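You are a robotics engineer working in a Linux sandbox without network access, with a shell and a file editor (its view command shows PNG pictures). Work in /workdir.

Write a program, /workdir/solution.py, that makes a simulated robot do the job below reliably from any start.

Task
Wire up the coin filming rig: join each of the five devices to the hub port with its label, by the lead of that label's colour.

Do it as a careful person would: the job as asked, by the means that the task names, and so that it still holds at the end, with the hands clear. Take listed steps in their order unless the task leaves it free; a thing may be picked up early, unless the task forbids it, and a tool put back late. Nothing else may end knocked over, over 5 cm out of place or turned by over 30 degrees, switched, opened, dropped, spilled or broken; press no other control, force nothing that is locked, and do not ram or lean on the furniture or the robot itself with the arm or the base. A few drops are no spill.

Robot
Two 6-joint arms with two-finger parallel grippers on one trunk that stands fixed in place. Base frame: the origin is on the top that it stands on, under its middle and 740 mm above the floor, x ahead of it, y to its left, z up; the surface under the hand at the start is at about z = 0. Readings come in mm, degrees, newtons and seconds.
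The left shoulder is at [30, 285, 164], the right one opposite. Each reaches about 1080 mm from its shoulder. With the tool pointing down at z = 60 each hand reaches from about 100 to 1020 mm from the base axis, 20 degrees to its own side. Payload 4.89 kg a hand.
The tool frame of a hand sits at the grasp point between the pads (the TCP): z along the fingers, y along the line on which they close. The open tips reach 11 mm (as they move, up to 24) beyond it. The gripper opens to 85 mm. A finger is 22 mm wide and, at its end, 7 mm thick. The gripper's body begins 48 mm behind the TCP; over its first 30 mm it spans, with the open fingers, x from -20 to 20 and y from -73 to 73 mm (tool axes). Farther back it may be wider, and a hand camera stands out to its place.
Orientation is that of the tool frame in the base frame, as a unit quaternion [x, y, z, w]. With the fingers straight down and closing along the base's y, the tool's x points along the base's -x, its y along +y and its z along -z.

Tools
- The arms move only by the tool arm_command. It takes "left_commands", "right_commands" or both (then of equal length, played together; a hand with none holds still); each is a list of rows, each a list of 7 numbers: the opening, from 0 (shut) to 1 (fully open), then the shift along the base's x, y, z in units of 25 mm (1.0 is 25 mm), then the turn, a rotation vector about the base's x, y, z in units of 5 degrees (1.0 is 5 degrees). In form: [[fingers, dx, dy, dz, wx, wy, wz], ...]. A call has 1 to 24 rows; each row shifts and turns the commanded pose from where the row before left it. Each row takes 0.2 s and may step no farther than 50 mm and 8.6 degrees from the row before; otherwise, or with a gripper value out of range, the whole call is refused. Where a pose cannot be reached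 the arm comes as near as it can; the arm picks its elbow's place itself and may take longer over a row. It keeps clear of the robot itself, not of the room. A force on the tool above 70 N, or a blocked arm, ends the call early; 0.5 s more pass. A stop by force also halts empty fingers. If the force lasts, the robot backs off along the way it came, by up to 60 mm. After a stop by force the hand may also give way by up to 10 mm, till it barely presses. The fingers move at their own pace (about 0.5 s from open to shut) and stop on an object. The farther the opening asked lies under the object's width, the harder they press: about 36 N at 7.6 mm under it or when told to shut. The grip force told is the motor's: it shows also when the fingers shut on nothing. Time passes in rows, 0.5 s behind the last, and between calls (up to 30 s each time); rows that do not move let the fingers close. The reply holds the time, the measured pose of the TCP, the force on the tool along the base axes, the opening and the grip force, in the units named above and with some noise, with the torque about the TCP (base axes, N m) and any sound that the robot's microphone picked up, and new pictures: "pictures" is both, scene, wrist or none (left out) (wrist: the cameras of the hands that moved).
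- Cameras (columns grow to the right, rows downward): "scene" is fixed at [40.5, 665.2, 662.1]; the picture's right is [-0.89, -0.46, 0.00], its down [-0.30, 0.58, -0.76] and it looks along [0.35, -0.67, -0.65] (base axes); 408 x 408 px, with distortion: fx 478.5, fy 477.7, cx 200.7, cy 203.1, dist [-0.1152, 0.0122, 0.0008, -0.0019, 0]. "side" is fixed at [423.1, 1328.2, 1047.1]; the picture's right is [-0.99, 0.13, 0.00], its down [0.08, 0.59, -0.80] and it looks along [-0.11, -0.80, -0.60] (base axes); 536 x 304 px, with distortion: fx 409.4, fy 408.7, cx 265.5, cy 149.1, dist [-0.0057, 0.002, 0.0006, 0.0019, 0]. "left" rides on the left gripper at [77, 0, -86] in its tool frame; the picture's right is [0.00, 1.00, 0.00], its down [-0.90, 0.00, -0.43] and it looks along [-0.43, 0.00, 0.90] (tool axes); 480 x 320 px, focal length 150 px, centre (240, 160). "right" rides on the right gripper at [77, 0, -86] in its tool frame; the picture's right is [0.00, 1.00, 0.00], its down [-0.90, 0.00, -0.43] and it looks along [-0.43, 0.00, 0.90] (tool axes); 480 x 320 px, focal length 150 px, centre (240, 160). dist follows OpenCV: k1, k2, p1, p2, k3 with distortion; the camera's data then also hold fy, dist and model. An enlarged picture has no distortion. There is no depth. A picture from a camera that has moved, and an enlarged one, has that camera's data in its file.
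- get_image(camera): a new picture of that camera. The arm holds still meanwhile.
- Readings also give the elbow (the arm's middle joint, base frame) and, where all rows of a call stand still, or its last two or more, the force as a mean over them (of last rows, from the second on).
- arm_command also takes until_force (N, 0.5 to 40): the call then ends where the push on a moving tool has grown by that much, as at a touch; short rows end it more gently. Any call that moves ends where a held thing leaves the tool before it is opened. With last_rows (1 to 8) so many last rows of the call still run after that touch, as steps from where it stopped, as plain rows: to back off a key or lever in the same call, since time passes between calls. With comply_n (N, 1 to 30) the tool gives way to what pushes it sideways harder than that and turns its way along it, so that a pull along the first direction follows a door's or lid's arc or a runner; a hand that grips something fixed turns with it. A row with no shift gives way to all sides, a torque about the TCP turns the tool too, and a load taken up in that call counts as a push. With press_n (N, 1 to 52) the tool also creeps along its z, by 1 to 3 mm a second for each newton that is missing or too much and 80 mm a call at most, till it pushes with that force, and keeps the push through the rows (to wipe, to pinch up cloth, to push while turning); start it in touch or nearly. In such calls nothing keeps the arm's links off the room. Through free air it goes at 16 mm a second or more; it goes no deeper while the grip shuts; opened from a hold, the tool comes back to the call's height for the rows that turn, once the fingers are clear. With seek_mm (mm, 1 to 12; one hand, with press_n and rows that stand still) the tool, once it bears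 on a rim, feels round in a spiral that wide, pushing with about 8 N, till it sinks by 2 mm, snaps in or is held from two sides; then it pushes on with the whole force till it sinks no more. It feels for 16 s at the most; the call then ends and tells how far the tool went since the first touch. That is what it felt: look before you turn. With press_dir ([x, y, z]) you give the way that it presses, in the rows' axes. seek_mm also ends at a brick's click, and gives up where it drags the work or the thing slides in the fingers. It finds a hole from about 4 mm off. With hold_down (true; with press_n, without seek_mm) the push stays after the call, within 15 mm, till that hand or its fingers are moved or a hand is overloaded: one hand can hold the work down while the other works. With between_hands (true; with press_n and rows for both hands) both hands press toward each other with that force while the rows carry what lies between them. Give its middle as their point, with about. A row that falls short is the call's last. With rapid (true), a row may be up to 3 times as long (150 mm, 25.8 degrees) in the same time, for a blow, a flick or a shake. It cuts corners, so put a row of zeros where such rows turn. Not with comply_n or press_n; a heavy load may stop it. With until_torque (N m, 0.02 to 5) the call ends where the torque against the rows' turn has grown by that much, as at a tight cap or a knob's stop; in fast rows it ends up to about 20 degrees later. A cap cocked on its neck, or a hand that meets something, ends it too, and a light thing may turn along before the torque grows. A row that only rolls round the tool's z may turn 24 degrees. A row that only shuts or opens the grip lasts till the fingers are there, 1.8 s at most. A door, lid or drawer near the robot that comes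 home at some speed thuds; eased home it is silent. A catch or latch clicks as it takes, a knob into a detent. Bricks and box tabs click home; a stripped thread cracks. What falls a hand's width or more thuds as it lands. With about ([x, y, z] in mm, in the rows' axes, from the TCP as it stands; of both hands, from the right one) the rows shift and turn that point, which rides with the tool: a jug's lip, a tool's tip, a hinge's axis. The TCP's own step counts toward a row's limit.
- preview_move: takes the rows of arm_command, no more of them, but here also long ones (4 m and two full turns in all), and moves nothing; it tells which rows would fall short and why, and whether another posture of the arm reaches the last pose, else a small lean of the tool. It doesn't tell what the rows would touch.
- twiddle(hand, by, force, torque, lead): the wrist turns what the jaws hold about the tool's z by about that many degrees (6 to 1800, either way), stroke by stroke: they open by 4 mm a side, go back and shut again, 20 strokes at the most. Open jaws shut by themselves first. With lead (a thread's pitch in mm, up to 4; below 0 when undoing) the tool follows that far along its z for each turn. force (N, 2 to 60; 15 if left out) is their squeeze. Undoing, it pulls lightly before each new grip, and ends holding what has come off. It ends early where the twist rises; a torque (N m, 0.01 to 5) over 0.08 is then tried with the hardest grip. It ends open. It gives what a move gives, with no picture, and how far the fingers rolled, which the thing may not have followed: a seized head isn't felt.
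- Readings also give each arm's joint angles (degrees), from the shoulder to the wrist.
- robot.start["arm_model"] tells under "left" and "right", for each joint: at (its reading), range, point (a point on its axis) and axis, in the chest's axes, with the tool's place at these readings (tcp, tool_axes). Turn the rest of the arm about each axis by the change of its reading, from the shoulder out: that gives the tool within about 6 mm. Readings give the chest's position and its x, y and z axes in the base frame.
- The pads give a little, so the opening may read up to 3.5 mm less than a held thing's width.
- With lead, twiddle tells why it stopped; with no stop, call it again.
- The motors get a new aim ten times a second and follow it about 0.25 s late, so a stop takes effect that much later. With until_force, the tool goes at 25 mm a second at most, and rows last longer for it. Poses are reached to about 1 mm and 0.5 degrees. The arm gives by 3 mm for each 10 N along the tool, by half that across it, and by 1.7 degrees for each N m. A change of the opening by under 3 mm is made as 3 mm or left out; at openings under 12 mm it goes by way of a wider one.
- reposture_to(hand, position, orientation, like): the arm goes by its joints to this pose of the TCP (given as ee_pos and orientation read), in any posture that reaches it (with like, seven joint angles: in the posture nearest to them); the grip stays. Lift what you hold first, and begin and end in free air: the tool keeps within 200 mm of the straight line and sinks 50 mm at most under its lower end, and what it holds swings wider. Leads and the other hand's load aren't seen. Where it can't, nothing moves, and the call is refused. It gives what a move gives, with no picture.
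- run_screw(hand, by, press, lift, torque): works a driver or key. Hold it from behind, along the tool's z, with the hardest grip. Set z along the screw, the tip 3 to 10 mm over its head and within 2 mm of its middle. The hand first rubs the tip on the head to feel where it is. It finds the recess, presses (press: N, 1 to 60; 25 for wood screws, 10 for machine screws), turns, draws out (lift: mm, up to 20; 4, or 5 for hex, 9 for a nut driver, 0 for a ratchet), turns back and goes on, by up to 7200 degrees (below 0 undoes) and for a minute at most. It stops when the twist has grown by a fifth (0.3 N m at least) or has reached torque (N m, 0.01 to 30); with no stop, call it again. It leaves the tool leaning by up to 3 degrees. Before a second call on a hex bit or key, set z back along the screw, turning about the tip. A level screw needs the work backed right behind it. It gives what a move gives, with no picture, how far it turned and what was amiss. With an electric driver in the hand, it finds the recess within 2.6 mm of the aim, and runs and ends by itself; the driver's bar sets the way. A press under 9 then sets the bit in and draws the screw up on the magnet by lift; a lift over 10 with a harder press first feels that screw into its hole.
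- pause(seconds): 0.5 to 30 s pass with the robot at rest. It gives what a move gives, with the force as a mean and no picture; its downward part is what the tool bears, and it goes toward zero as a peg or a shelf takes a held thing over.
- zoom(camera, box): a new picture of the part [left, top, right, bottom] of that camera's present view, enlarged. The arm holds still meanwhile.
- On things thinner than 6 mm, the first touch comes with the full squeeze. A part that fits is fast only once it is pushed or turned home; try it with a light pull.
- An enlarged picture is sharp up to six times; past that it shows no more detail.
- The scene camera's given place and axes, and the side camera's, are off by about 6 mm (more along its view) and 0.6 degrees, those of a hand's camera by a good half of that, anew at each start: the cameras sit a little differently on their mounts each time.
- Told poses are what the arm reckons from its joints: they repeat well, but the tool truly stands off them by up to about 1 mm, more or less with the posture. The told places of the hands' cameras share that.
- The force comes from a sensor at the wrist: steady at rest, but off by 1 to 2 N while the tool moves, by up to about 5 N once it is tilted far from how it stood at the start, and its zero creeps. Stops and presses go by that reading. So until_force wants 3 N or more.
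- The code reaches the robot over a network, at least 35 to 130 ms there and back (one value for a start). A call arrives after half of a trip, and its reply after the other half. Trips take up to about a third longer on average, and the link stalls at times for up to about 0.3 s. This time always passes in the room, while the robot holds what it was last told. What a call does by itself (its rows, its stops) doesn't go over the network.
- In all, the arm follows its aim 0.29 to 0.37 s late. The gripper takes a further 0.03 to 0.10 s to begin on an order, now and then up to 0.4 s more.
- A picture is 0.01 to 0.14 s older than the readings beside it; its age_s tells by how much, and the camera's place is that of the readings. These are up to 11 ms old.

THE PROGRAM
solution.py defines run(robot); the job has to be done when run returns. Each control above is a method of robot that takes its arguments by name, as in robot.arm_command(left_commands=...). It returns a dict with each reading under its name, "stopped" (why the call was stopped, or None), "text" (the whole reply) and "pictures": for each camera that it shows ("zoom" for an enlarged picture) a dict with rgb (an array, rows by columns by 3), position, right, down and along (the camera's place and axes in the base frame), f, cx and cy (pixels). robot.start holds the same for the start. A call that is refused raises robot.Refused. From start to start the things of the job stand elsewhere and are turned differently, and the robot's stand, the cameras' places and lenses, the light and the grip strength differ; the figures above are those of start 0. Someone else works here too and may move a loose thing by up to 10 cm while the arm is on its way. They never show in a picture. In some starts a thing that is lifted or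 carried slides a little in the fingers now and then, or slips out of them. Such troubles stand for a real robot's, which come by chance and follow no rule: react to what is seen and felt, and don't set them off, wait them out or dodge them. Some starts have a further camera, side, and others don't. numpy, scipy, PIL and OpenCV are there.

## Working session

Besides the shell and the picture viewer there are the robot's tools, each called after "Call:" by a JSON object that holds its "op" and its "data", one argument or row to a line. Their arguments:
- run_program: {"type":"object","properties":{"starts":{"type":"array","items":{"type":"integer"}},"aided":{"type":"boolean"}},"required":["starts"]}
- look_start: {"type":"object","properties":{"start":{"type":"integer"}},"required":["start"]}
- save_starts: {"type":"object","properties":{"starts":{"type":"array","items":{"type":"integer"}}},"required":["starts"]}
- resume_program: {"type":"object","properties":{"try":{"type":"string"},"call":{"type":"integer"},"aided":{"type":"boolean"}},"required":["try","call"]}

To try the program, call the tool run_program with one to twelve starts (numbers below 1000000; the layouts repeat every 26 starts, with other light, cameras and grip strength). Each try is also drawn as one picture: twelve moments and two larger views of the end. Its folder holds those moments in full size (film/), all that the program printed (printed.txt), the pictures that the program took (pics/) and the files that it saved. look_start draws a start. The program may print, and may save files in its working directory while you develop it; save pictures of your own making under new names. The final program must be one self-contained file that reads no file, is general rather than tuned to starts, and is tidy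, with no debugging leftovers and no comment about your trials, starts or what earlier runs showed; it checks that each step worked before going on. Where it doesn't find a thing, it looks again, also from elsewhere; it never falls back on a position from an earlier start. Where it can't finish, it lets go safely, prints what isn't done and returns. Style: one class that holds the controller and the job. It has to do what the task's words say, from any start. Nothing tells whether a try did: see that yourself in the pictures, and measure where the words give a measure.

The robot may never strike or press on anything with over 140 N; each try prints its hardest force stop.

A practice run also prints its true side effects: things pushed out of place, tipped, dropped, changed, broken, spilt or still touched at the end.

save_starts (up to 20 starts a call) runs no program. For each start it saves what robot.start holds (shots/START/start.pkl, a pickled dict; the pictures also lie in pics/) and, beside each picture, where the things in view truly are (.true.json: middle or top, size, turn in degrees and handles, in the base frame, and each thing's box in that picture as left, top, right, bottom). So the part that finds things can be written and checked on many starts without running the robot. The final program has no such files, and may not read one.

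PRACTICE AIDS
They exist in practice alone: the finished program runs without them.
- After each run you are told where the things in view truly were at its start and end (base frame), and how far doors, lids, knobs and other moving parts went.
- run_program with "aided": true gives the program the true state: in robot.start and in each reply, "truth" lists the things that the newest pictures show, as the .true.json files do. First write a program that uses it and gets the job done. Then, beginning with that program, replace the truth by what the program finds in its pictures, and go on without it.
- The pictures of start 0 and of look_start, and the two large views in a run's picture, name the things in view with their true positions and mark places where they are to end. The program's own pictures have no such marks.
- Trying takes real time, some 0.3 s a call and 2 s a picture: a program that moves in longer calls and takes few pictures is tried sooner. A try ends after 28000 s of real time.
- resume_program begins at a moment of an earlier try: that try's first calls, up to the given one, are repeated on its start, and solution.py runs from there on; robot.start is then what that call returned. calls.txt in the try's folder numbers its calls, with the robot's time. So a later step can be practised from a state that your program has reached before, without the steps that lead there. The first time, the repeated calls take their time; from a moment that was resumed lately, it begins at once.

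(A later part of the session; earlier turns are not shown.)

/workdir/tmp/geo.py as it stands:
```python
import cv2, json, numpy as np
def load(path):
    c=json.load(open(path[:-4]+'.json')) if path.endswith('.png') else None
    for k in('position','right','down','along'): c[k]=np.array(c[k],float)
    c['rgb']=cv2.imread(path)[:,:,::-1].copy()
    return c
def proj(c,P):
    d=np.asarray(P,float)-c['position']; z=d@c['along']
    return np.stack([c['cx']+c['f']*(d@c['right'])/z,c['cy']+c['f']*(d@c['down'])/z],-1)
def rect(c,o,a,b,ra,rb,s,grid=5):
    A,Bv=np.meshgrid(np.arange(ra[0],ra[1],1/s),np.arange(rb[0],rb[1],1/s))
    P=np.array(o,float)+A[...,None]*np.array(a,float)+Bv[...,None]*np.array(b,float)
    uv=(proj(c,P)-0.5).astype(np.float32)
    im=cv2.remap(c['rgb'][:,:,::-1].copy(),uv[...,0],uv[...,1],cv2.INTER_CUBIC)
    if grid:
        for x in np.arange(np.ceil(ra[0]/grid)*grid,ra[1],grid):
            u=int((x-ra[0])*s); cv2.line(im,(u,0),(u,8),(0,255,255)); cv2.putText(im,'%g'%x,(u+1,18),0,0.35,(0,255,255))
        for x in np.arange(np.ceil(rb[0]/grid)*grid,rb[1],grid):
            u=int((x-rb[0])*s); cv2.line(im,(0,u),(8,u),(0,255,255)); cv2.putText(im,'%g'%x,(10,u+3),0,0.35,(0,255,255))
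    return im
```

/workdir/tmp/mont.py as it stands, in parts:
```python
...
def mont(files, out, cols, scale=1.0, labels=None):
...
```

```bash
cd /workdir; cat > tmp/t2.py <<'E'
import sys,pickle,glob; sys.path.insert(0,'tmp')
from geo import *; from mont import mont
from scipy.spatial.transform import Rotation as Rot
np.set_printoptions(suppress=True,precision=4)
for s in (0,26,52,78):
  d=pickle.load(open(f'runs/010_start{s}/data.pkl','rb'))
  for h in('left','right'):
    M=[];T=[]
    for c in d:
        if c['hand']!=h: continue
        R=Rot.from_quat(c['quat']).as_matrix(); Rc=np.array([c['right'],c['down'],c['along']])
        M.append(Rc@R); T.append(R.T@(c['position']-c['pos']))
    print(s,h,np.mean(M,0).ravel(),np.mean(T,0),np.std(T,0),c['f']*(c['box'][2]-c['box'][0])/480)
d=pickle.load(open(f'runs/010_start26/data.pkl','rb'))
mont([c['rgb'][:,:,::-1] for c in d if c['tag']=='fingers' and c['hand']=='left']+[c['rgb'][:,:,::-1] for c in d if c['tag']=='plug'][:8],'tmp/m1.png',4,0.9)
E
python3 tmp/t2.py
```

```text
0 left [-0.0016  1.      0.0006 -0.9024 -0.0012 -0.4308 -0.4308 -0.0012  0.9024] [ 76.6603   0.5468 -86.795 ] [0.3898 0.2938 0.1628] 150.26666666666668
0 right [-0.0016  1.     -0.0002 -0.9024 -0.0015 -0.4308 -0.4308 -0.0005  0.9024] [ 77.3575   0.2206 -86.5473] [0.516  0.6864 0.2287] 150.26666666666668
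26 left [-0.0008  1.      0.     -0.9027 -0.0007 -0.4302 -0.4302 -0.0004  0.9027] [ 76.5054   0.6439 -87.058 ] [0.442  0.4133 0.2866] 150.26666666666668
26 right [-0.0009  1.      0.0001 -0.903  -0.0007 -0.4297 -0.4297 -0.0004  0.903 ] [ 77.5369   0.6005 -86.9735] [0.8937 1.2257 0.2859] 150.26666666666668
52 left [-0.0011  1.      0.0005 -0.903  -0.0007 -0.4297 -0.4297 -0.0009  0.903 ] [ 77.1984   0.2043 -87.1057] [0.4271 0.5446 0.2496] 150.26666666666668
52 right [-0.0008  1.      0.0003 -0.903  -0.0006 -0.4297 -0.4297 -0.0006  0.903 ] [ 77.1619  -0.952  -86.9158] [0.8777 0.8179 0.3175] 150.26666666666668
78 left [-0.0006  1.      0.0004 -0.9026 -0.0003 -0.4306 -0.4306 -0.0006  0.9026] [ 76.9517   0.4141 -86.8484] [0.3792 0.3823 0.1069] 150.26666666666668
78 right [-0.0011  1.     -0.0001 -0.9027 -0.001  -0.4302 -0.4302 -0.0004  0.9027] [ 77.4782  -0.2075 -86.7975] [0.714  0.7996 0.3319] 150.26666666666668
```

View /workdir/tmp/m1.png

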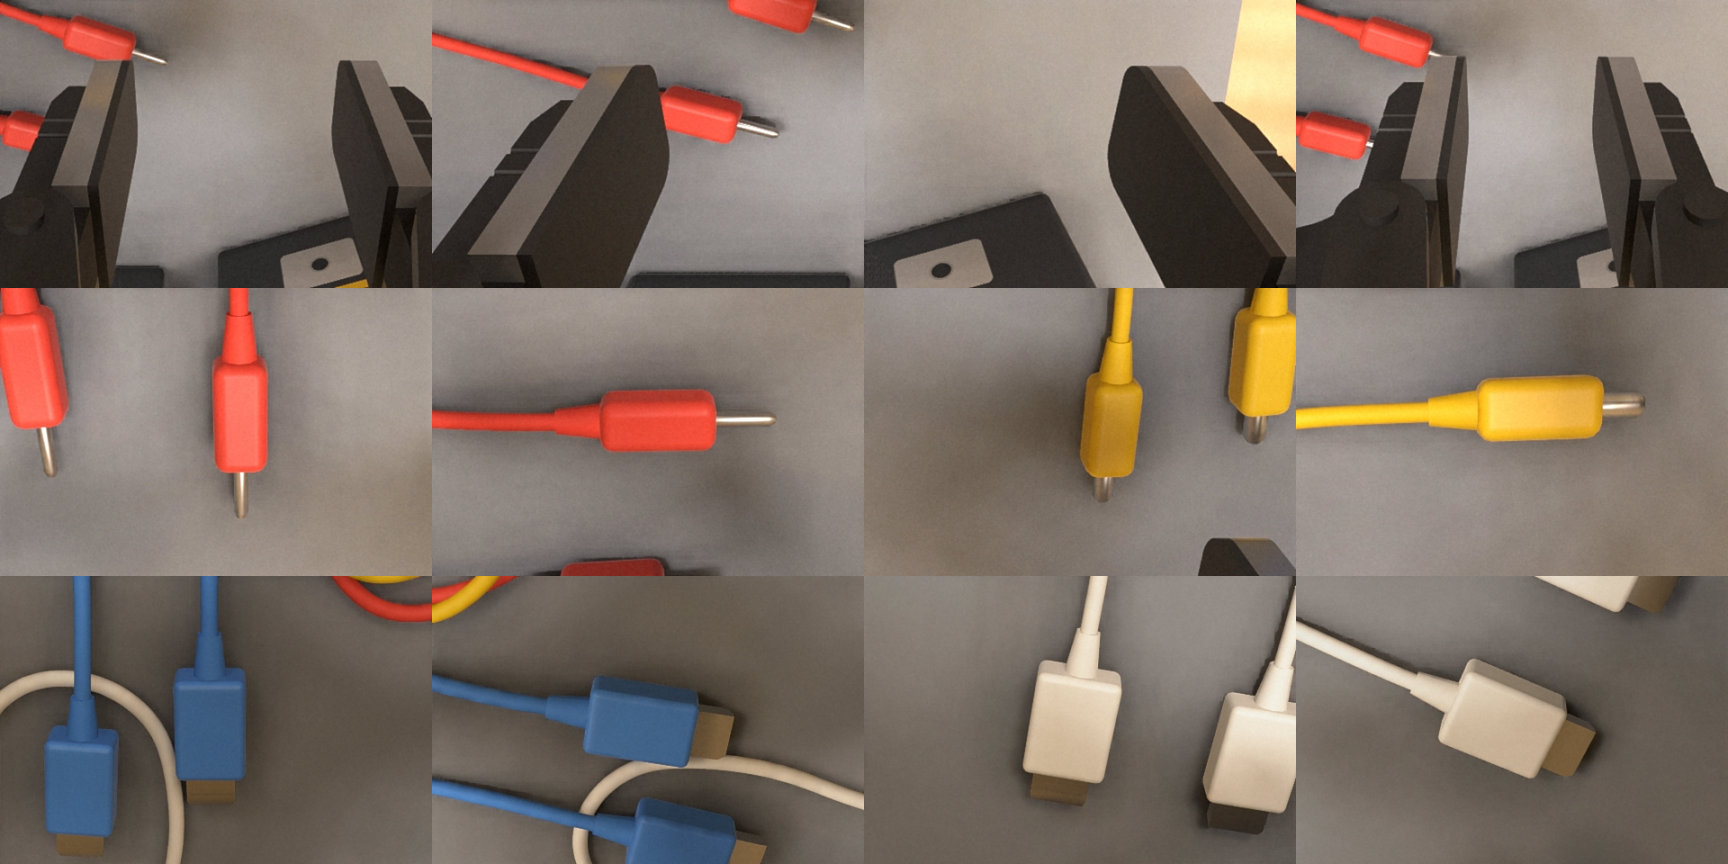

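```bash
cd /workdir; cat > tmp/t2.py <<'E'
import sys,pickle,glob; sys.path.insert(0,'tmp')
from geo import *; from mont import mont
from scipy.spatial.transform import Rotation as Rot
np.set_printoptions(suppress=True,precision=2,linewidth=200)
for s in (26,):
  d=pickle.load(open(f'runs/010_start{s}/data.pkl','rb'))
  for h in('right',):
    for c in d:
        if c['hand']!=h: continue
        R=Rot.from_quat(c['quat']).as_matrix(); Rc=np.array([c['right'],c['down'],c['along']])
        M0=np.array([[0,1,0],[-.9028,0,-.4301],[-.4301,0,.9028]])
        e=np.degrees(Rot.from_matrix((M0.T@Rc).T@R.T).as_rotvec())
        print(c['tag'],c['pos'],c['quat'],R.T@(c['position']-c['pos']),c['position']-c['pos']-R@[77,0,-87],e)
E
python3 tmp/t2.py
```

```text
fingers [290.3, -285.9, 130.4] [-0.001, 0.996, 0.002, -0.087] [ 78.17   1.31 -86.45] [-1.25  1.31 -0.33] [-0.01  0.   -0.1 ]
fingers [290.2, -285.9, 130.3] [-0.001, 0.996, 0.002, -0.087] [ 78.07   1.31 -86.47] [-1.15  1.31 -0.33] [-0.01  0.02 -0.1 ]
fingers [290.2, -285.9, 130.3] [-0.001, 0.996, 0.002, -0.087] [ 78.07   1.31 -86.47] [-1.15  1.31 -0.33] [-0.01  0.02 -0.1 ]
fingers [290.2, -285.9, 130.3] [-0.001, 0.996, 0.002, -0.087] [ 78.05   1.31 -86.37] [-1.15  1.31 -0.43] [-0.01  0.02 -0.1 ]
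hub [330.3, -38.0, 150.8] [-0.002, 0.999, 0.0, 0.042] [ 77.65   1.23 -87.23] [-0.67  1.22  0.17] [ 0.    0.   -0.03]
hub [330.3, -38.0, 150.8] [-0.002, 0.999, 0.0, 0.042] [ 77.75   1.23 -87.23] [-0.77  1.22  0.17] [-0.    0.   -0.03]
hub [319.9, -38.7, 111.1] [-0.001, 0.954, 0.0, 0.301] [ 77.42   1.2  -87.47] [-0.61  1.2   0.14] [ 0.01 -0.01 -0.08]
hub [319.9, -38.7, 111.1] [-0.001, 0.954, 0.0, 0.301] [ 77.48   1.2  -87.39] [-0.61  1.2   0.04] [-0.01 -0.02 -0.07]
hub [330.0, -91.2, 151.8] [-0.342, 0.935, 0.032, 0.084] [ 76.04   2.16 -86.82] [-0.64  2.28 -0.  ] [-0.03  0.09 -0.04]
hub [330.0, -91.2, 151.8] [-0.342, 0.935, 0.032, 0.084] [ 76.04   2.16 -86.82] [-0.64  2.28 -0.  ] [-0.06  0.1  -0.07]
hub [329.8, 13.1, 150.9] [0.341, 0.936, -0.03, 0.084] [ 78.23   0.25 -87.18] [-0.79  0.98 -0.04] [0.01 0.1  0.01]
hub [329.8, 13.1, 150.9] [0.341, 0.936, -0.03, 0.084] [ 78.16   0.17 -87.17] [-0.79  0.88 -0.04] [0.03 0.11 0.05]
hub [320.2, -70.7, 150.8] [-0.567, 0.805, 0.099, 0.144] [ 75.34   1.51 -87.04] [-0.9   1.96  0.61] [-0.    0.13 -0.17]
hub [320.2, -70.7, 150.8] [-0.567, 0.805, 0.099, 0.144] [ 75.37   1.6  -87.06] [-1.    1.96  0.61] [-0.02  0.15 -0.21]
hub [320.2, -5.8, 151.1] [0.568, 0.804, -0.099, 0.145] [ 78.05  -1.46 -87.16] [-1.73  0.49 -0.22] [-0.03  0.06  0.08]
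hub [320.2, -5.8, 151.1] [0.568, 0.804, -0.099, 0.145] [ 77.99  -1.59 -87.14] [-1.83  0.39 -0.22] [-0.02  0.07  0.13]
hub [280.6, -38.6, 201.0] [0.001, 0.991, 0.001, 0.131] [ 77.77   1.38 -86.99] [-0.74  1.38 -0.2 ] [-0.02 -0.01 -0.07]
hub [280.6, -38.6, 201.0] [0.001, 0.991, 0.001, 0.131] [ 77.77   1.48 -86.99] [-0.74  1.48 -0.2 ] [-0.03  0.   -0.11]
plug [258.9, -26.2, 97.4] [0.423, 0.906, -0.001, 0.0] [ 78.37  -0.07 -86.97] [-0.94  1.01 -0.03] [ 0.06  0.04 -0.03]
plug [259.9, -28.1, 97.5] [0.907, 0.421, -0.001, -0.001] [ 77.17  -1.62 -87.07] [-1.13  1.17  0.08] [ 0.    0.06 -0.02]
plug [338.4, -234.7, 97.6] [0.377, 0.926, -0.006, 0.0] [ 78.45  -0.36 -86.96] [-1.29  0.75 -0.05] [ 0.14 -0.03 -0.02]
plug [338.3, -234.9, 97.4] [0.866, 0.499, -0.003, -0.001] [ 77.29  -1.84 -87.12] [-1.45  1.17  0.13] [ 0.03  0.05 -0.03]
plug [332.2, -431.1, 111.1] [0.708, 0.707, -0.001, -0.001] [ 78.1   -0.86 -87.  ] [-0.85  1.1   0.  ] [-0.05  0.02 -0.08]
plug [331.9, -431.8, 111.4] [0.001, 1.0, 0.0, 0.0] [ 78.1    1.44 -86.8 ] [-1.1   1.45 -0.2 ] [ 0.05 -0.06 -0.05]
```

```bash
cd /workdir; cat > tmp/vis.py <<'E'
import numpy as np, cv2
from scipy.spatial.transform import Rotation as Rot
from scipy.optimize import least_squares
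from scipy import ndimage
M0=np.array([[0,1,0],[-.9028,0,-.4301],[-.4301,0,.9028]]); T0=np.array([77,0,-87.])
def view(c,m=np.zeros(6),src='tcp'):
    Rc=np.array([c['right'],c['down'],c['along']]); Rt=Rot.from_matrix((M0.T@Rc).T).as_matrix()
    base=np.array(c['pos'])+Rt@T0 if src=='tcp' else c['position']
    return dict(C=base+Rt@m[:3],R=M0@Rot.from_rotvec(np.radians(m[3:])).as_matrix().T@Rt.T,f=c['f'],c=np.array([c['cx'],c['cy']]),rgb=c['rgb'],Rt=Rt)
def project(v,P):
    d=(P-v['C'])@v['R'].T
    return v['c']+v['f']*d[...,:2]/d[...,2:]
def onplane(v,uv,z):
    d=np.concatenate([(np.asarray(uv,float)-v['c'])/v['f'],np.ones(np.shape(uv)[:-1]+(1,))],-1)@v['R']
    return v['C']+d*((z-v['C'][2])/d[...,2:])
def sample(img,uv):
    return ndimage.map_coordinates(img,[uv[...,1]-.5,uv[...,0]-.5],order=1,mode='constant',cval=np.nan)
def rect_outline(w,h,cz,n=9,r=2.8):
    P=[];N=[]
    for s in(-1,1):
        for t in np.linspace(-w/2+r,w/2-r,n+4): P.append([0,t,cz+s*h/2]);N.append([0,0,s])
        for t in np.linspace(-h/2+r,h/2-r,n): P.append([0,s*w/2,cz+t]);N.append([0,s,0])
    return np.array(P,float),np.array(N,float)
def place(P,q):
    c,s=np.cos(np.radians(q[3])),np.sin(np.radians(q[3]))
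    return P@np.array([[c,s,0],[-s,c,0],[0,0,1]])+q[:3]
def find_edges(img,uv,n,reach):
    t=np.arange(-reach-1,reach+1.01,.5)
    prof=sample(img,uv[:,None]+t[:,None]*n[:,None])
    g=np.nan_to_num(prof[:,:-2]-prof[:,2:]); t=t[1:-1]
    g=ndimage.gaussian_filter1d(g,1.2,axis=1,mode='nearest')
    k=np.clip(np.argmax(g*np.exp(-.5*(t/(reach+1))**2),1),1,len(t)-2); i=np.arange(len(k))
    a,b,c=g[i,k-1],g[i,k],g[i,k+1]
    off=t[k]+.5*np.clip((a-c)/(2*np.minimum(a-2*b+c,-1e-9)),-1,1)
    return off,b
def normals(v,P,T,N):
    uv=project(v,P); t=project(v,P+.1*T)-uv; n=np.c_[t[:,1],-t[:,0]]; n/=np.linalg.norm(n,axis=1,keepdims=True)
    n*=np.sign(np.sum(n*(project(v,P+.1*N)-uv),1))[:,None]
    return uv,n
E
cat > tmp/ba.py <<'E'
import sys,pickle; sys.path.insert(0,'tmp')
from vis import *
np.set_printoptions(suppress=True,precision=2,linewidth=200)
def model(g):
    w,h,lw,lh,lz=g
    Ps=[];Ns=[]
    for k in range(-2,3):
        for (P,N) in (rect_outline(w,h,0),rect_outline(lw,lh,lz)):
            Ps.append(P+[0,40*k,0]);Ns.append(N)
    return np.vstack(Ps),np.vstack(Ns)
out={}
for s in (0,26,52,78):
  d=pickle.load(open(f'runs/010_start{s}/data.pkl','rb'))
  for h in('left','right'):
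    cs=[c for c in d if c['hand']==h and c['tag']=='hub']
    obs=[]
    g0=np.array([32,22,36,15,22.])
    P,N=model(g0); T=np.cross(N,[1,0,0])
    for c in cs:
        v=view(c); img=(c['rgb'].max(2)/255.).astype(np.float32)
        # coarse shift
        q=np.array([415,-38,26,2.]); best=None
        uv0=project(v,place(P-1.2*N,q)); uv1=project(v,place(P+1.2*N,q))
        for du in range(-24,25,2):
            for dv in range(-24,25,2):
                sc=np.nanmean(sample(img,uv0+[du,dv])-sample(img,uv1+[du,dv]))
                if best is None or sc>best[0]: best=(sc,du,dv)
        sh=np.array(best[1:],float)
        for it,reach in enumerate((5,4,3,2,2)):
            Rz=lambda X:place(X,np.r_[0,0,0,q[3]])
            uv,n=normals(v,place(P,q),Rz(T),Rz(N)); uv=uv+(sh if it==0 else 0)
            off,st=find_edges(img,uv,n,reach); ok=st>0.03
            tgt=uv+off[:,None]*n
            f=lambda x:np.sum((project(v,place(P[ok],x))-tgt[ok])*n[ok],1)
            q=least_squares(f,q,loss='cauchy',f_scale=.4).x
        r=f(q); ok[ok]=np.abs(r)<1
        obs.append((c,ok,tgt,n,q))
    for src in('tcp','cam'):
        def res(x):
            P,_=model(x[10:15]); r=[]
            for c,ok,tgt,n,_ in obs:
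                v=view(c,x[:6],src); r.append(np.sum((project(v,place(P[ok],x[6:10]))-tgt[ok])*n[ok],1)+x[15])
            return np.concatenate(r)
        sol=least_squares(res,np.r_[np.zeros(6),415,-38,26,2,g0,0],loss='soft_l1',f_scale=.4)
        x=sol.x; print(s,h,src,'m',x[:6],'hub',x[6:10],'g',x[10:],'rms',np.std(res(x)).round(3))
        out[s,h,src]=x
pickle.dump(out,open('tmp/ba.pkl','wb'))
E
python3 tmp/ba.py
```

```text
0 left tcp m [ 5.63 -1.11  1.19  0.42 -0.58 -0.38] hub [410.28 -37.82  22.81  -2.03] g [31.76 21.71 36.05 14.97 21.38 -0.13] rms 3.074
0 left cam m [ 5.19 -1.51 -0.44  0.38 -0.45 -0.48] hub [410.42 -37.3   24.13  -1.97] g [31.79 21.7  35.99 14.95 21.4  -0.09] rms 3.025
0 right tcp m [ 2.53  3.82 -1.51  0.49 -0.63 -0.3 ] hub [410.89 -37.54  22.86  -1.75] g [31.63 21.41 35.89 14.82 21.26 -0.11] rms 1.933
0 right cam m [ 1.98  3.99 -3.58  0.42 -0.52 -0.24] hub [410.32 -36.71  24.34  -1.83] g [31.71 21.41 35.9  14.82 21.29 -0.09] rms 1.977
26 left tcp m [-0.17 -2.6   1.03  0.43 -0.57 -0.28] hub [410.79 -37.26  23.88  -1.47] g [31.82 21.61 36.04 14.94 21.31 -0.1 ] rms 2.999
26 left cam m [-0.37 -2.78  0.36  0.37 -0.44 -0.11] hub [411.09 -36.75  24.23  -1.73] g [31.75 21.53 35.95 14.87 21.34 -0.02] rms 3.006
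26 right tcp m [ 9.59  3.47 -8.74  0.3  -0.82 -0.51] hub [411.11 -37.38  22.84  -1.26] g [31.67 21.43 35.94 14.82 21.31 -0.03] rms 2.615
26 right cam m [12.21  4.73 -6.96  0.39 -1.09 -0.43] hub [409.86 -35.6   21.04  -1.2 ] g [31.62 21.31 35.88 14.74 21.26  0.03] rms 2.53
52 left tcp m [ 6.23  3.33 -4.22  0.14 -0.58 -0.64] hub [411.04 -37.29  23.59  -1.45] g [31.75 21.57 36.02 14.91 21.3   0.13] rms 4.083
52 left cam m [ 6.99  3.15 -4.03  0.12 -0.59 -0.67] hub [410.14 -37.32  23.23  -1.42] g [31.65 21.49 35.95 14.84 21.3   0.19] rms 4.072
52 right tcp m [-1.29  0.59  4.32  0.41 -0.39  0.53] hub [410.09 -37.55  23.47  -1.9 ] g [31.74 21.57 35.94 14.96 21.27  0.06] rms 1.857
52 right cam m [-1.05  1.31  3.34  0.55 -0.46  0.56] hub [408.7  -38.77  24.78  -1.92] g [31.74 21.63 35.95 15.03 21.23 -0.04] rms 2.011
78 left tcp m [-0.14 -1.77 -1.64  0.45 -0.79 -0.2 ] hub [411.07 -36.75  22.34  -1.45] g [31.72 21.58 35.93 14.92 21.34  0.13] rms 3.038
78 left cam m [ 0.31 -1.1  -2.05  0.56 -0.83 -0.11] hub [410.66 -36.23  22.62  -1.51] g [31.71 21.57 35.91 14.92 21.35  0.14] rms 3.095
78 right tcp m [ 6.15  0.13 -8.67  0.38 -0.88 -0.41] hub [410.38 -36.88  22.7   -0.68] g [31.51 20.81 35.65 14.4  21.08  0.27] rms 5.69
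78 right cam m [ 6.27  0.15 -9.91  0.29 -0.75 -0.1 ] hub [409.   -37.37  22.97  -1.11] g [31.48 20.86 35.65 14.39 21.13  0.28] rms 5.666
```

```bash
cd /workdir; ls; ls tmp; cat tmp/base.py; cat tmp/vis.py
```

```text
pics
runs
shots
solution.py
start0
tmp
ba.pkl
ba.py
base.py
geo.py
m1.png
m2.png
mont.py
t1.py
t2.py
truth.txt
vis.py
import numpy as np, pickle, time, os
from scipy.spatial.transform import Rotation as Rot
DOWN=Rot.from_quat([0,1,0,0])
np.set_printoptions(suppress=True,precision=2,linewidth=200)
def ori(yaw=0,tilt=0):
    return Rot.from_euler('z',yaw,degrees=True)*Rot.from_euler('y',-tilt,degrees=True)*DOWN
class B:
    def __init__(s,robot):
        s.robot=robot; s.r=robot.start; s.cmd={}; s.g={}
        for h in('left','right'): s.sync(h); s.g[h]=1.0
    def sync(s,h):
        s.cmd[h]=(np.array(s.r[h+'_ee_pos']),Rot.from_quat(s.r[h+'_orientation']))
    def rows(s,h,p,R,g,step=45,n=1):
        p0,R0=s.cmd[h]
        d=np.array(p,float)-p0; w=np.degrees((R*R0.inv()).as_rotvec())
        n=int(max(n,np.ceil(np.linalg.norm(d)/step),np.ceil(np.linalg.norm(w)/8)))
        return [[g,*map(float,d/n/25),*map(float,w/n/5)]]*n
    def move(s,h,p=None,R=None,g=None,pic='none',step=45,n=1,**kw):
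        if p is None: p=s.cmd[h][0]
        if R is None: R=s.cmd[h][1]
        if g is not None: s.g[h]=g/85
        r=s.robot.arm_command(**{h+'_commands':s.rows(h,p,R,s.g[h],step,n)},pictures=pic,**kw)
        s.r=r; s.cmd[h]=(np.array(p,float),R)
        e=np.degrees((Rot.from_quat(r[h+'_orientation'])*R.inv()).as_rotvec())
        print('move',h,np.round(p,1),'err',np.array(r[h+'_ee_pos'])-p,e,'F',r[h+'_wrist_force'],r[h+'_moment'],r[h+'_opening'],r[h+'_finger_force'],r['stopped'],r['clock'])
        extra=[k for k in r if not k.startswith(('left_','right_','chest')) and k not in('clock','stopped','text','pictures','truth') and 'allow' not in k]
        if extra: print('    ',{k:r[k] for k in extra})
        if r['stopped']: s.sync(h)
        return r
    def proj(s,c,p):
        d=np.array(p,float)-c['position']; z=d@c['along']
        return np.array([c['cx']+c['f']*(d@c['right'])/z,c['cy']+c['f']*(d@c['down'])/z])
    def zoomat(s,h,p,k=6):
        c=s.r['pictures'].get(h) or s.robot.start['pictures'][h]; u,v=s.proj(c,p); H,W=c['rgb'].shape[:2]; w,hh=W/2/k,H/2/k
        u=np.clip(u,w,W-w); v=np.clip(v,hh,H-hh)
        return s.robot.zoom(camera=h,box=[int(u-w),int(v-hh),int(u-w)+int(2*w),int(v-hh)+int(2*hh)])['pictures']['zoom']
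    def truth(s,name):
        for t in s.r.get('truth',[]):
            if name in t['name']: print('   T',t)
    def both(s,pl,Rl,pr,Rr,pic='none',g=None):
        if g is not None: s.g={'left':g/85,'right':g/85}
        n=max(len(s.rows('left',pl,Rl,1)),len(s.rows('right',pr,Rr,1)))
        r=s.robot.arm_command(left_commands=s.rows('left',pl,Rl,s.g['left'],n=n),right_commands=s.rows('right',pr,Rr,s.g['right'],n=n),pictures=pic)
        s.r=r; s.cmd={'left':(np.array(pl,float),Rl),'right':(np.array(pr,float),Rr)}
        print('both',np.array(r['left_ee_pos'])-pl,np.array(r['right_ee_pos'])-pr,r['stopped'],r['clock'])
        return r
import numpy as np, cv2
from scipy.spatial.transform import Rotation as Rot
from scipy.optimize import least_squares
from scipy import ndimage
M0=np.array([[0,1,0],[-.9028,0,-.4301],[-.4301,0,.9028]]); T0=np.array([77,0,-87.])
def view(c,m=np.zeros(6),src='tcp'):
    Rc=np.array([c['right'],c['down'],c['along']]); Rt=Rot.from_matrix((M0.T@Rc).T).as_matrix()
    base=np.array(c['pos'])+Rt@T0 if src=='tcp' else c['position']
    return dict(C=base+Rt@m[:3],R=M0@Rot.from_rotvec(np.radians(m[3:])).as_matrix().T@Rt.T,f=c['f'],c=np.array([c['cx'],c['cy']]),rgb=c['rgb'],Rt=Rt)
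def project(v,P):
    d=(P-v['C'])@v['R'].T
    return v['c']+v['f']*d[...,:2]/d[...,2:]
def onplane(v,uv,z):
    d=np.concatenate([(np.asarray(uv,float)-v['c'])/v['f'],np.ones(np.shape(uv)[:-1]+(1,))],-1)@v['R']
    return v['C']+d*((z-v['C'][2])/d[...,2:])
def sample(img,uv):
    return ndimage.map_coordinates(img,[uv[...,1]-.5,uv[...,0]-.5],order=1,mode='constant',cval=np.nan)
def rect_outline(w,h,cz,n=9,r=2.8):
    P=[];N=[]
    for s in(-1,1):
        for t in np.linspace(-w/2+r,w/2-r,n+4): P.append([0,t,cz+s*h/2]);N.append([0,0,s])
        for t in np.linspace(-h/2+r,h/2-r,n): P.append([0,s*w/2,cz+t]);N.append([0,s,0])
    return np.array(P,float),np.array(N,float)
def place(P,q):
    c,s=np.cos(np.radians(q[3])),np.sin(np.radians(q[3]))
    return P@np.array([[c,s,0],[-s,c,0],[0,0,1]])+q[:3]
def find_edges(img,uv,n,reach):
    t=np.arange(-reach-1,reach+1.01,.5)
    prof=sample(img,uv[:,None]+t[:,None]*n[:,None])
    g=np.nan_to_num(prof[:,:-2]-prof[:,2:]); t=t[1:-1]
    g=ndimage.gaussian_filter1d(g,1.2,axis=1,mode='nearest')
    k=np.clip(np.argmax(g*np.exp(-.5*(t/(reach+1))**2),1),1,len(t)-2); i=np.arange(len(k))
    a,b,c=g[i,k-1],g[i,k],g[i,k+1]
    off=t[k]+.5*np.clip((a-c)/(2*np.minimum(a-2*b+c,-1e-9)),-1,1)
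    return off,b
def normals(v,P,T,N):
    uv=project(v,P); t=project(v,P+.1*T)-uv; n=np.c_[t[:,1],-t[:,0]]; n/=np.linalg.norm(n,axis=1,keepdims=True)
    n*=np.sign(np.sum(n*(project(v,P+.1*N)-uv),1))[:,None]
    return uv,n
```

```bash
cd /workdir; cat tmp/ba.py; cat tmp/geo.py; cat tmp/mont.py; cat solution.py | tail -80
```

```text
import sys,pickle; sys.path.insert(0,'tmp')
from vis import *
np.set_printoptions(suppress=True,precision=2,linewidth=200)
def model(g):
    w,h,lw,lh,lz=g
    Ps=[];Ns=[]
    for k in range(-2,3):
        for (P,N) in (rect_outline(w,h,0),rect_outline(lw,lh,lz)):
            Ps.append(P+[0,40*k,0]);Ns.append(N)
    return np.vstack(Ps),np.vstack(Ns)
out={}
for s in (0,26,52,78):
  d=pickle.load(open(f'runs/010_start{s}/data.pkl','rb'))
  for h in('left','right'):
    cs=[c for c in d if c['hand']==h and c['tag']=='hub']
    obs=[]
    g0=np.array([32,22,36,15,22.])
    P,N=model(g0); T=np.cross(N,[1,0,0])
    for c in cs:
        v=view(c); img=(c['rgb'].max(2)/255.).astype(np.float32)
        # coarse shift
        q=np.array([415,-38,26,2.]); best=None
        uv0=project(v,place(P-1.2*N,q)); uv1=project(v,place(P+1.2*N,q))
        for du in range(-24,25,2):
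            for dv in range(-24,25,2):
                sc=np.nanmean(sample(img,uv0+[du,dv])-sample(img,uv1+[du,dv]))
                if best is None or sc>best[0]: best=(sc,du,dv)
        sh=np.array(best[1:],float)
        for it,reach in enumerate((5,4,3,2,2)):
            Rz=lambda X:place(X,np.r_[0,0,0,q[3]])
            uv,n=normals(v,place(P,q),Rz(T),Rz(N)); uv=uv+(sh if it==0 else 0)
            off,st=find_edges(img,uv,n,reach); ok=st>0.03
            tgt=uv+off[:,None]*n
            f=lambda x:np.sum((project(v,place(P[ok],x))-tgt[ok])*n[ok],1)
            q=least_squares(f,q,loss='cauchy',f_scale=.4).x
        r=f(q); ok[ok]=np.abs(r)<1
        obs.append((c,ok,tgt,n,q))
    for src in('tcp','cam'):
        def res(x):
            P,_=model(x[10:15]); r=[]
            for c,ok,tgt,n,_ in obs:
                v=view(c,x[:6],src); r.append(np.sum((project(v,place(P[ok],x[6:10]))-tgt[ok])*n[ok],1)+x[15])
            return np.concatenate(r)
        sol=least_squares(res,np.r_[np.zeros(6),415,-38,26,2,g0,0],loss='soft_l1',f_scale=.4)
        x=sol.x; print(s,h,src,'m',x[:6],'hub',x[6:10],'g',x[10:],'rms',np.std(res(x)).round(3))
        out[s,h,src]=x
pickle.dump(out,open('tmp/ba.pkl','wb'))
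import cv2, json, numpy as np
def load(path):
    c=json.load(open(path[:-4]+'.json')) if path.endswith('.png') else None
    for k in('position','right','down','along'): c[k]=np.array(c[k],float)
    c['rgb']=cv2.imread(path)[:,:,::-1].copy()
    return c
def proj(c,P):
    d=np.asarray(P,float)-c['position']; z=d@c['along']
    return np.stack([c['cx']+c['f']*(d@c['right'])/z,c['cy']+c['f']*(d@c['down'])/z],-1)
def rect(c,o,a,b,ra,rb,s,grid=5):
    A,Bv=np.meshgrid(np.arange(ra[0],ra[1],1/s),np.arange(rb[0],rb[1],1/s))
    P=np.array(o,float)+A[...,None]*np.array(a,float)+Bv[...,None]*np.array(b,float)
    uv=(proj(c,P)-0.5).astype(np.float32)
    im=cv2.remap(c['rgb'][:,:,::-1].copy(),uv[...,0],uv[...,1],cv2.INTER_CUBIC)
    if grid:
        for x in np.arange(np.ceil(ra[0]/grid)*grid,ra[1],grid):
            u=int((x-ra[0])*s); cv2.line(im,(u,0),(u,8),(0,255,255)); cv2.putText(im,'%g'%x,(u+1,18),0,0.35,(0,255,255))
        for x in np.arange(np.ceil(rb[0]/grid)*grid,rb[1],grid):
            u=int((x-rb[0])*s); cv2.line(im,(0,u),(8,u),(0,255,255)); cv2.putText(im,'%g'%x,(10,u+3),0,0.35,(0,255,255))
    return im
import cv2, numpy as np, sys
def mont(files, out, cols, scale=1.0, labels=None):
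    ims=[cv2.imread(f) if isinstance(f,str) else f for f in files]
    ims=[cv2.resize(i,None,fx=scale,fy=scale,interpolation=cv2.INTER_CUBIC if scale>1 else cv2.INTER_AREA) for i in ims]
    h=max(i.shape[0] for i in ims); w=max(i.shape[1] for i in ims)
    rows=(len(ims)+cols-1)//cols
    M=np.zeros((rows*h,cols*w,3),np.uint8)
    for k,i in enumerate(ims):
        r,c=divmod(k,cols); M[r*h:r*h+i.shape[0],c*w:c*w+i.shape[1]]=i
        if labels: cv2.putText(M,str(labels[k]),(c*w+3,r*h+14),0,0.5,(0,255,255),1)
    cv2.imwrite(out,M)
if __name__=='__main__':
    mont(sys.argv[4:],sys.argv[1],int(sys.argv[2]),float(sys.argv[3]),[f.split('/')[-1] for f in sys.argv[4:]])
    def __init__(s,robot):
        s.robot=robot; s.r=robot.start; s.cmd={}; s.g={}
        for h in('left','right'): s.sync(h); s.g[h]=1.0
    def sync(s,h):
        s.cmd[h]=(np.array(s.r[h+'_ee_pos']),Rot.from_quat(s.r[h+'_orientation']))
    def rows(s,h,p,R,g,step=45,n=1):
        p0,R0=s.cmd[h]
        d=np.array(p,float)-p0; w=np.degrees((R*R0.inv()).as_rotvec())
        n=int(max(n,np.ceil(np.linalg.norm(d)/step),np.ceil(np.linalg.norm(w)/8)))
        return [[g,*map(float,d/n/25),*map(float,w/n/5)]]*n
    def move(s,h,p=None,R=None,g=None,pic='none',step=45,n=1,**kw):
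        if p is None: p=s.cmd[h][0]
        if R is None: R=s.cmd[h][1]
        if g is not None: s.g[h]=g/85
        r=s.robot.arm_command(**{h+'_commands':s.rows(h,p,R,s.g[h],step,n)},pictures=pic,**kw)
        s.r=r; s.cmd[h]=(np.array(p,float),R)
        e=np.degrees((Rot.from_quat(r[h+'_orientation'])*R.inv()).as_rotvec())
        if r['stopped'] or np.linalg.norm(np.array(r[h+'_ee_pos'])-p)>3: print('move',h,np.round(p,1),'err',np.array(r[h+'_ee_pos'])-p,e,'F',r[h+'_wrist_force'],r[h+'_moment'],r[h+'_opening'],r[h+'_finger_force'],r['stopped'],r['clock'])
        extra=[k for k in r if not k.startswith(('left_','right_','chest')) and k not in('clock','stopped','text','pictures','truth') and 'allow' not in k]
        if extra: print('    ',{k:r[k] for k in extra})
        if r['stopped']: s.sync(h)
        return r
    def proj(s,c,p):
        d=np.array(p,float)-c['position']; z=d@c['along']
        return np.array([c['cx']+c['f']*(d@c['right'])/z,c['cy']+c['f']*(d@c['down'])/z])
    def zoomat(s,h,p,k=6):
        c=s.r['pictures'].get(h) or s.robot.start['pictures'][h]; u,v=s.proj(c,p); H,W=c['rgb'].shape[:2]; w,hh=W/2/k,H/2/k
        u=np.clip(u,w,W-w); v=np.clip(v,hh,H-hh)
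        return s.robot.zoom(camera=h,box=[int(u-w),int(v-hh),int(u-w)+int(2*w),int(v-hh)+int(2*hh)])['pictures']['zoom']
    def truth(s,name):
        for t in s.r.get('truth',[]):
            if name in t['name']: print('   T',t)
    def both(s,pl,Rl,pr,Rr,pic='none',g=None):
        if g is not None: s.g={'left':g/85,'right':g/85}
        n=max(len(s.rows('left',pl,Rl,1)),len(s.rows('right',pr,Rr,1)))
        r=s.robot.arm_command(left_commands=s.rows('left',pl,Rl,s.g['left'],n=n),right_commands=s.rows('right',pr,Rr,s.g['right'],n=n),pictures=pic)
        s.r=r; s.cmd={'left':(np.array(pl,float),Rl),'right':(np.array(pr,float),Rr)}
        if r['stopped']: print('both',np.array(r['left_ee_pos'])-pl,np.array(r['right_ee_pos'])-pr,r['stopped'],r['clock'])
        return r
def run(robot):
    b=B(robot); data=[]
    import builtins
    def shot(h,box,tag):
        c=robot.zoom(camera=h,box=box)['pictures']['zoom']
        data.append(dict(c,hand=h,tag=tag,box=box,pos=b.r[h+'_ee_pos'],quat=b.r[h+'_orientation'],opening=b.r[h+'_opening'],joints=b.r[h+'_joint angles']))
    def at(h,p,k,tag):
        R=Rot.from_quat(b.r[h+'_orientation']).as_matrix(); C=b.r[h+'_ee_pos']+R@[77,0,-86]
        d=np.array([[0,1,0],[-.9026,0,-.4305],[-.4305,0,.9026]])@R.T@(np.array(p)-C)
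        u,v=240+150.3*d[0]/d[2],160+150.3*d[1]/d[2]; w,hh=int(240/k),int(160/k)
        u=int(np.clip(u,w,480-w)); v=int(np.clip(v,hh,320-hh))
        shot(h,[u-w,v-hh,u+w,v+hh],tag)
    up=lambda h: np.r_[b.cmd[h][0][:2],max(b.cmd[h][0][2],340)]
    b.both(up('left'),DOWN,up('right'),DOWN)
    b.both([270,286,340],DOWN,[270,-286,340],DOWN)
    b.both([290,286,130],ori(0,-10),[290,-286,130],ori(0,-10),g=40)
    for g in (40,85,26):
        b.both([290,286,130],ori(0,-10),[290,-286,130],ori(0,-10),g=g)
        for h in('left','right'):
            if g<80: shot(h,[186,160,294,232],'fingers')
            else: shot(h,[140,170,230,230],'fingers'); shot(h,[250,170,340,230],'fingers')
    b.both([300,286,300],DOWN,[300,-286,300],DOWN,g=85)
    for h,s in(('left',1),('right',-1)):
        for p,yaw,tilt in [([330,-38,150],0,5),([320,-38,110],0,35),([330,-90,150],40,10),([330,14,150],-40,10),([320,-70,150],70,20),([320,-6,150],-70,20),([280,-38,200],0,15)]:
            b.move(h,p,ori(yaw,tilt))
            for y in (22,-98): at(h,[415,y,36],4,'hub')
        # plugs from all round
        for c,yaws in ([([311,240,6],(70,-20)),([167,228,6],(110,20))] if s>0 else [([258,-26,6],(-50,-140)),([336,-233,6],(-54,-130)),([267,-499,6],(-100,-10))]):
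            for yaw in yaws:
                hh=h
                d=np.array([np.cos(np.radians(yaw)),np.sin(np.radians(yaw)),0])
                b.move(hh,np.r_[b.cmd[hh][0][:2],170],None)
                p=np.array(c)+[0,0,90]
                if c[1]<-400: p=np.array([330,-430,110])
                if c[0]<200: p=np.array([230,228,110])
                b.move(hh,np.r_[p[:2],170],ori(yaw,0))
                b.move(hh,p,ori(yaw,0))
                at(hh,c,6,'plug')
        b.move(h,np.r_[b.cmd[h][0][:2],300])
        b.move(h,[300,286*s,300],DOWN)
    pickle.dump(data,open('data.pkl','wb'))
```

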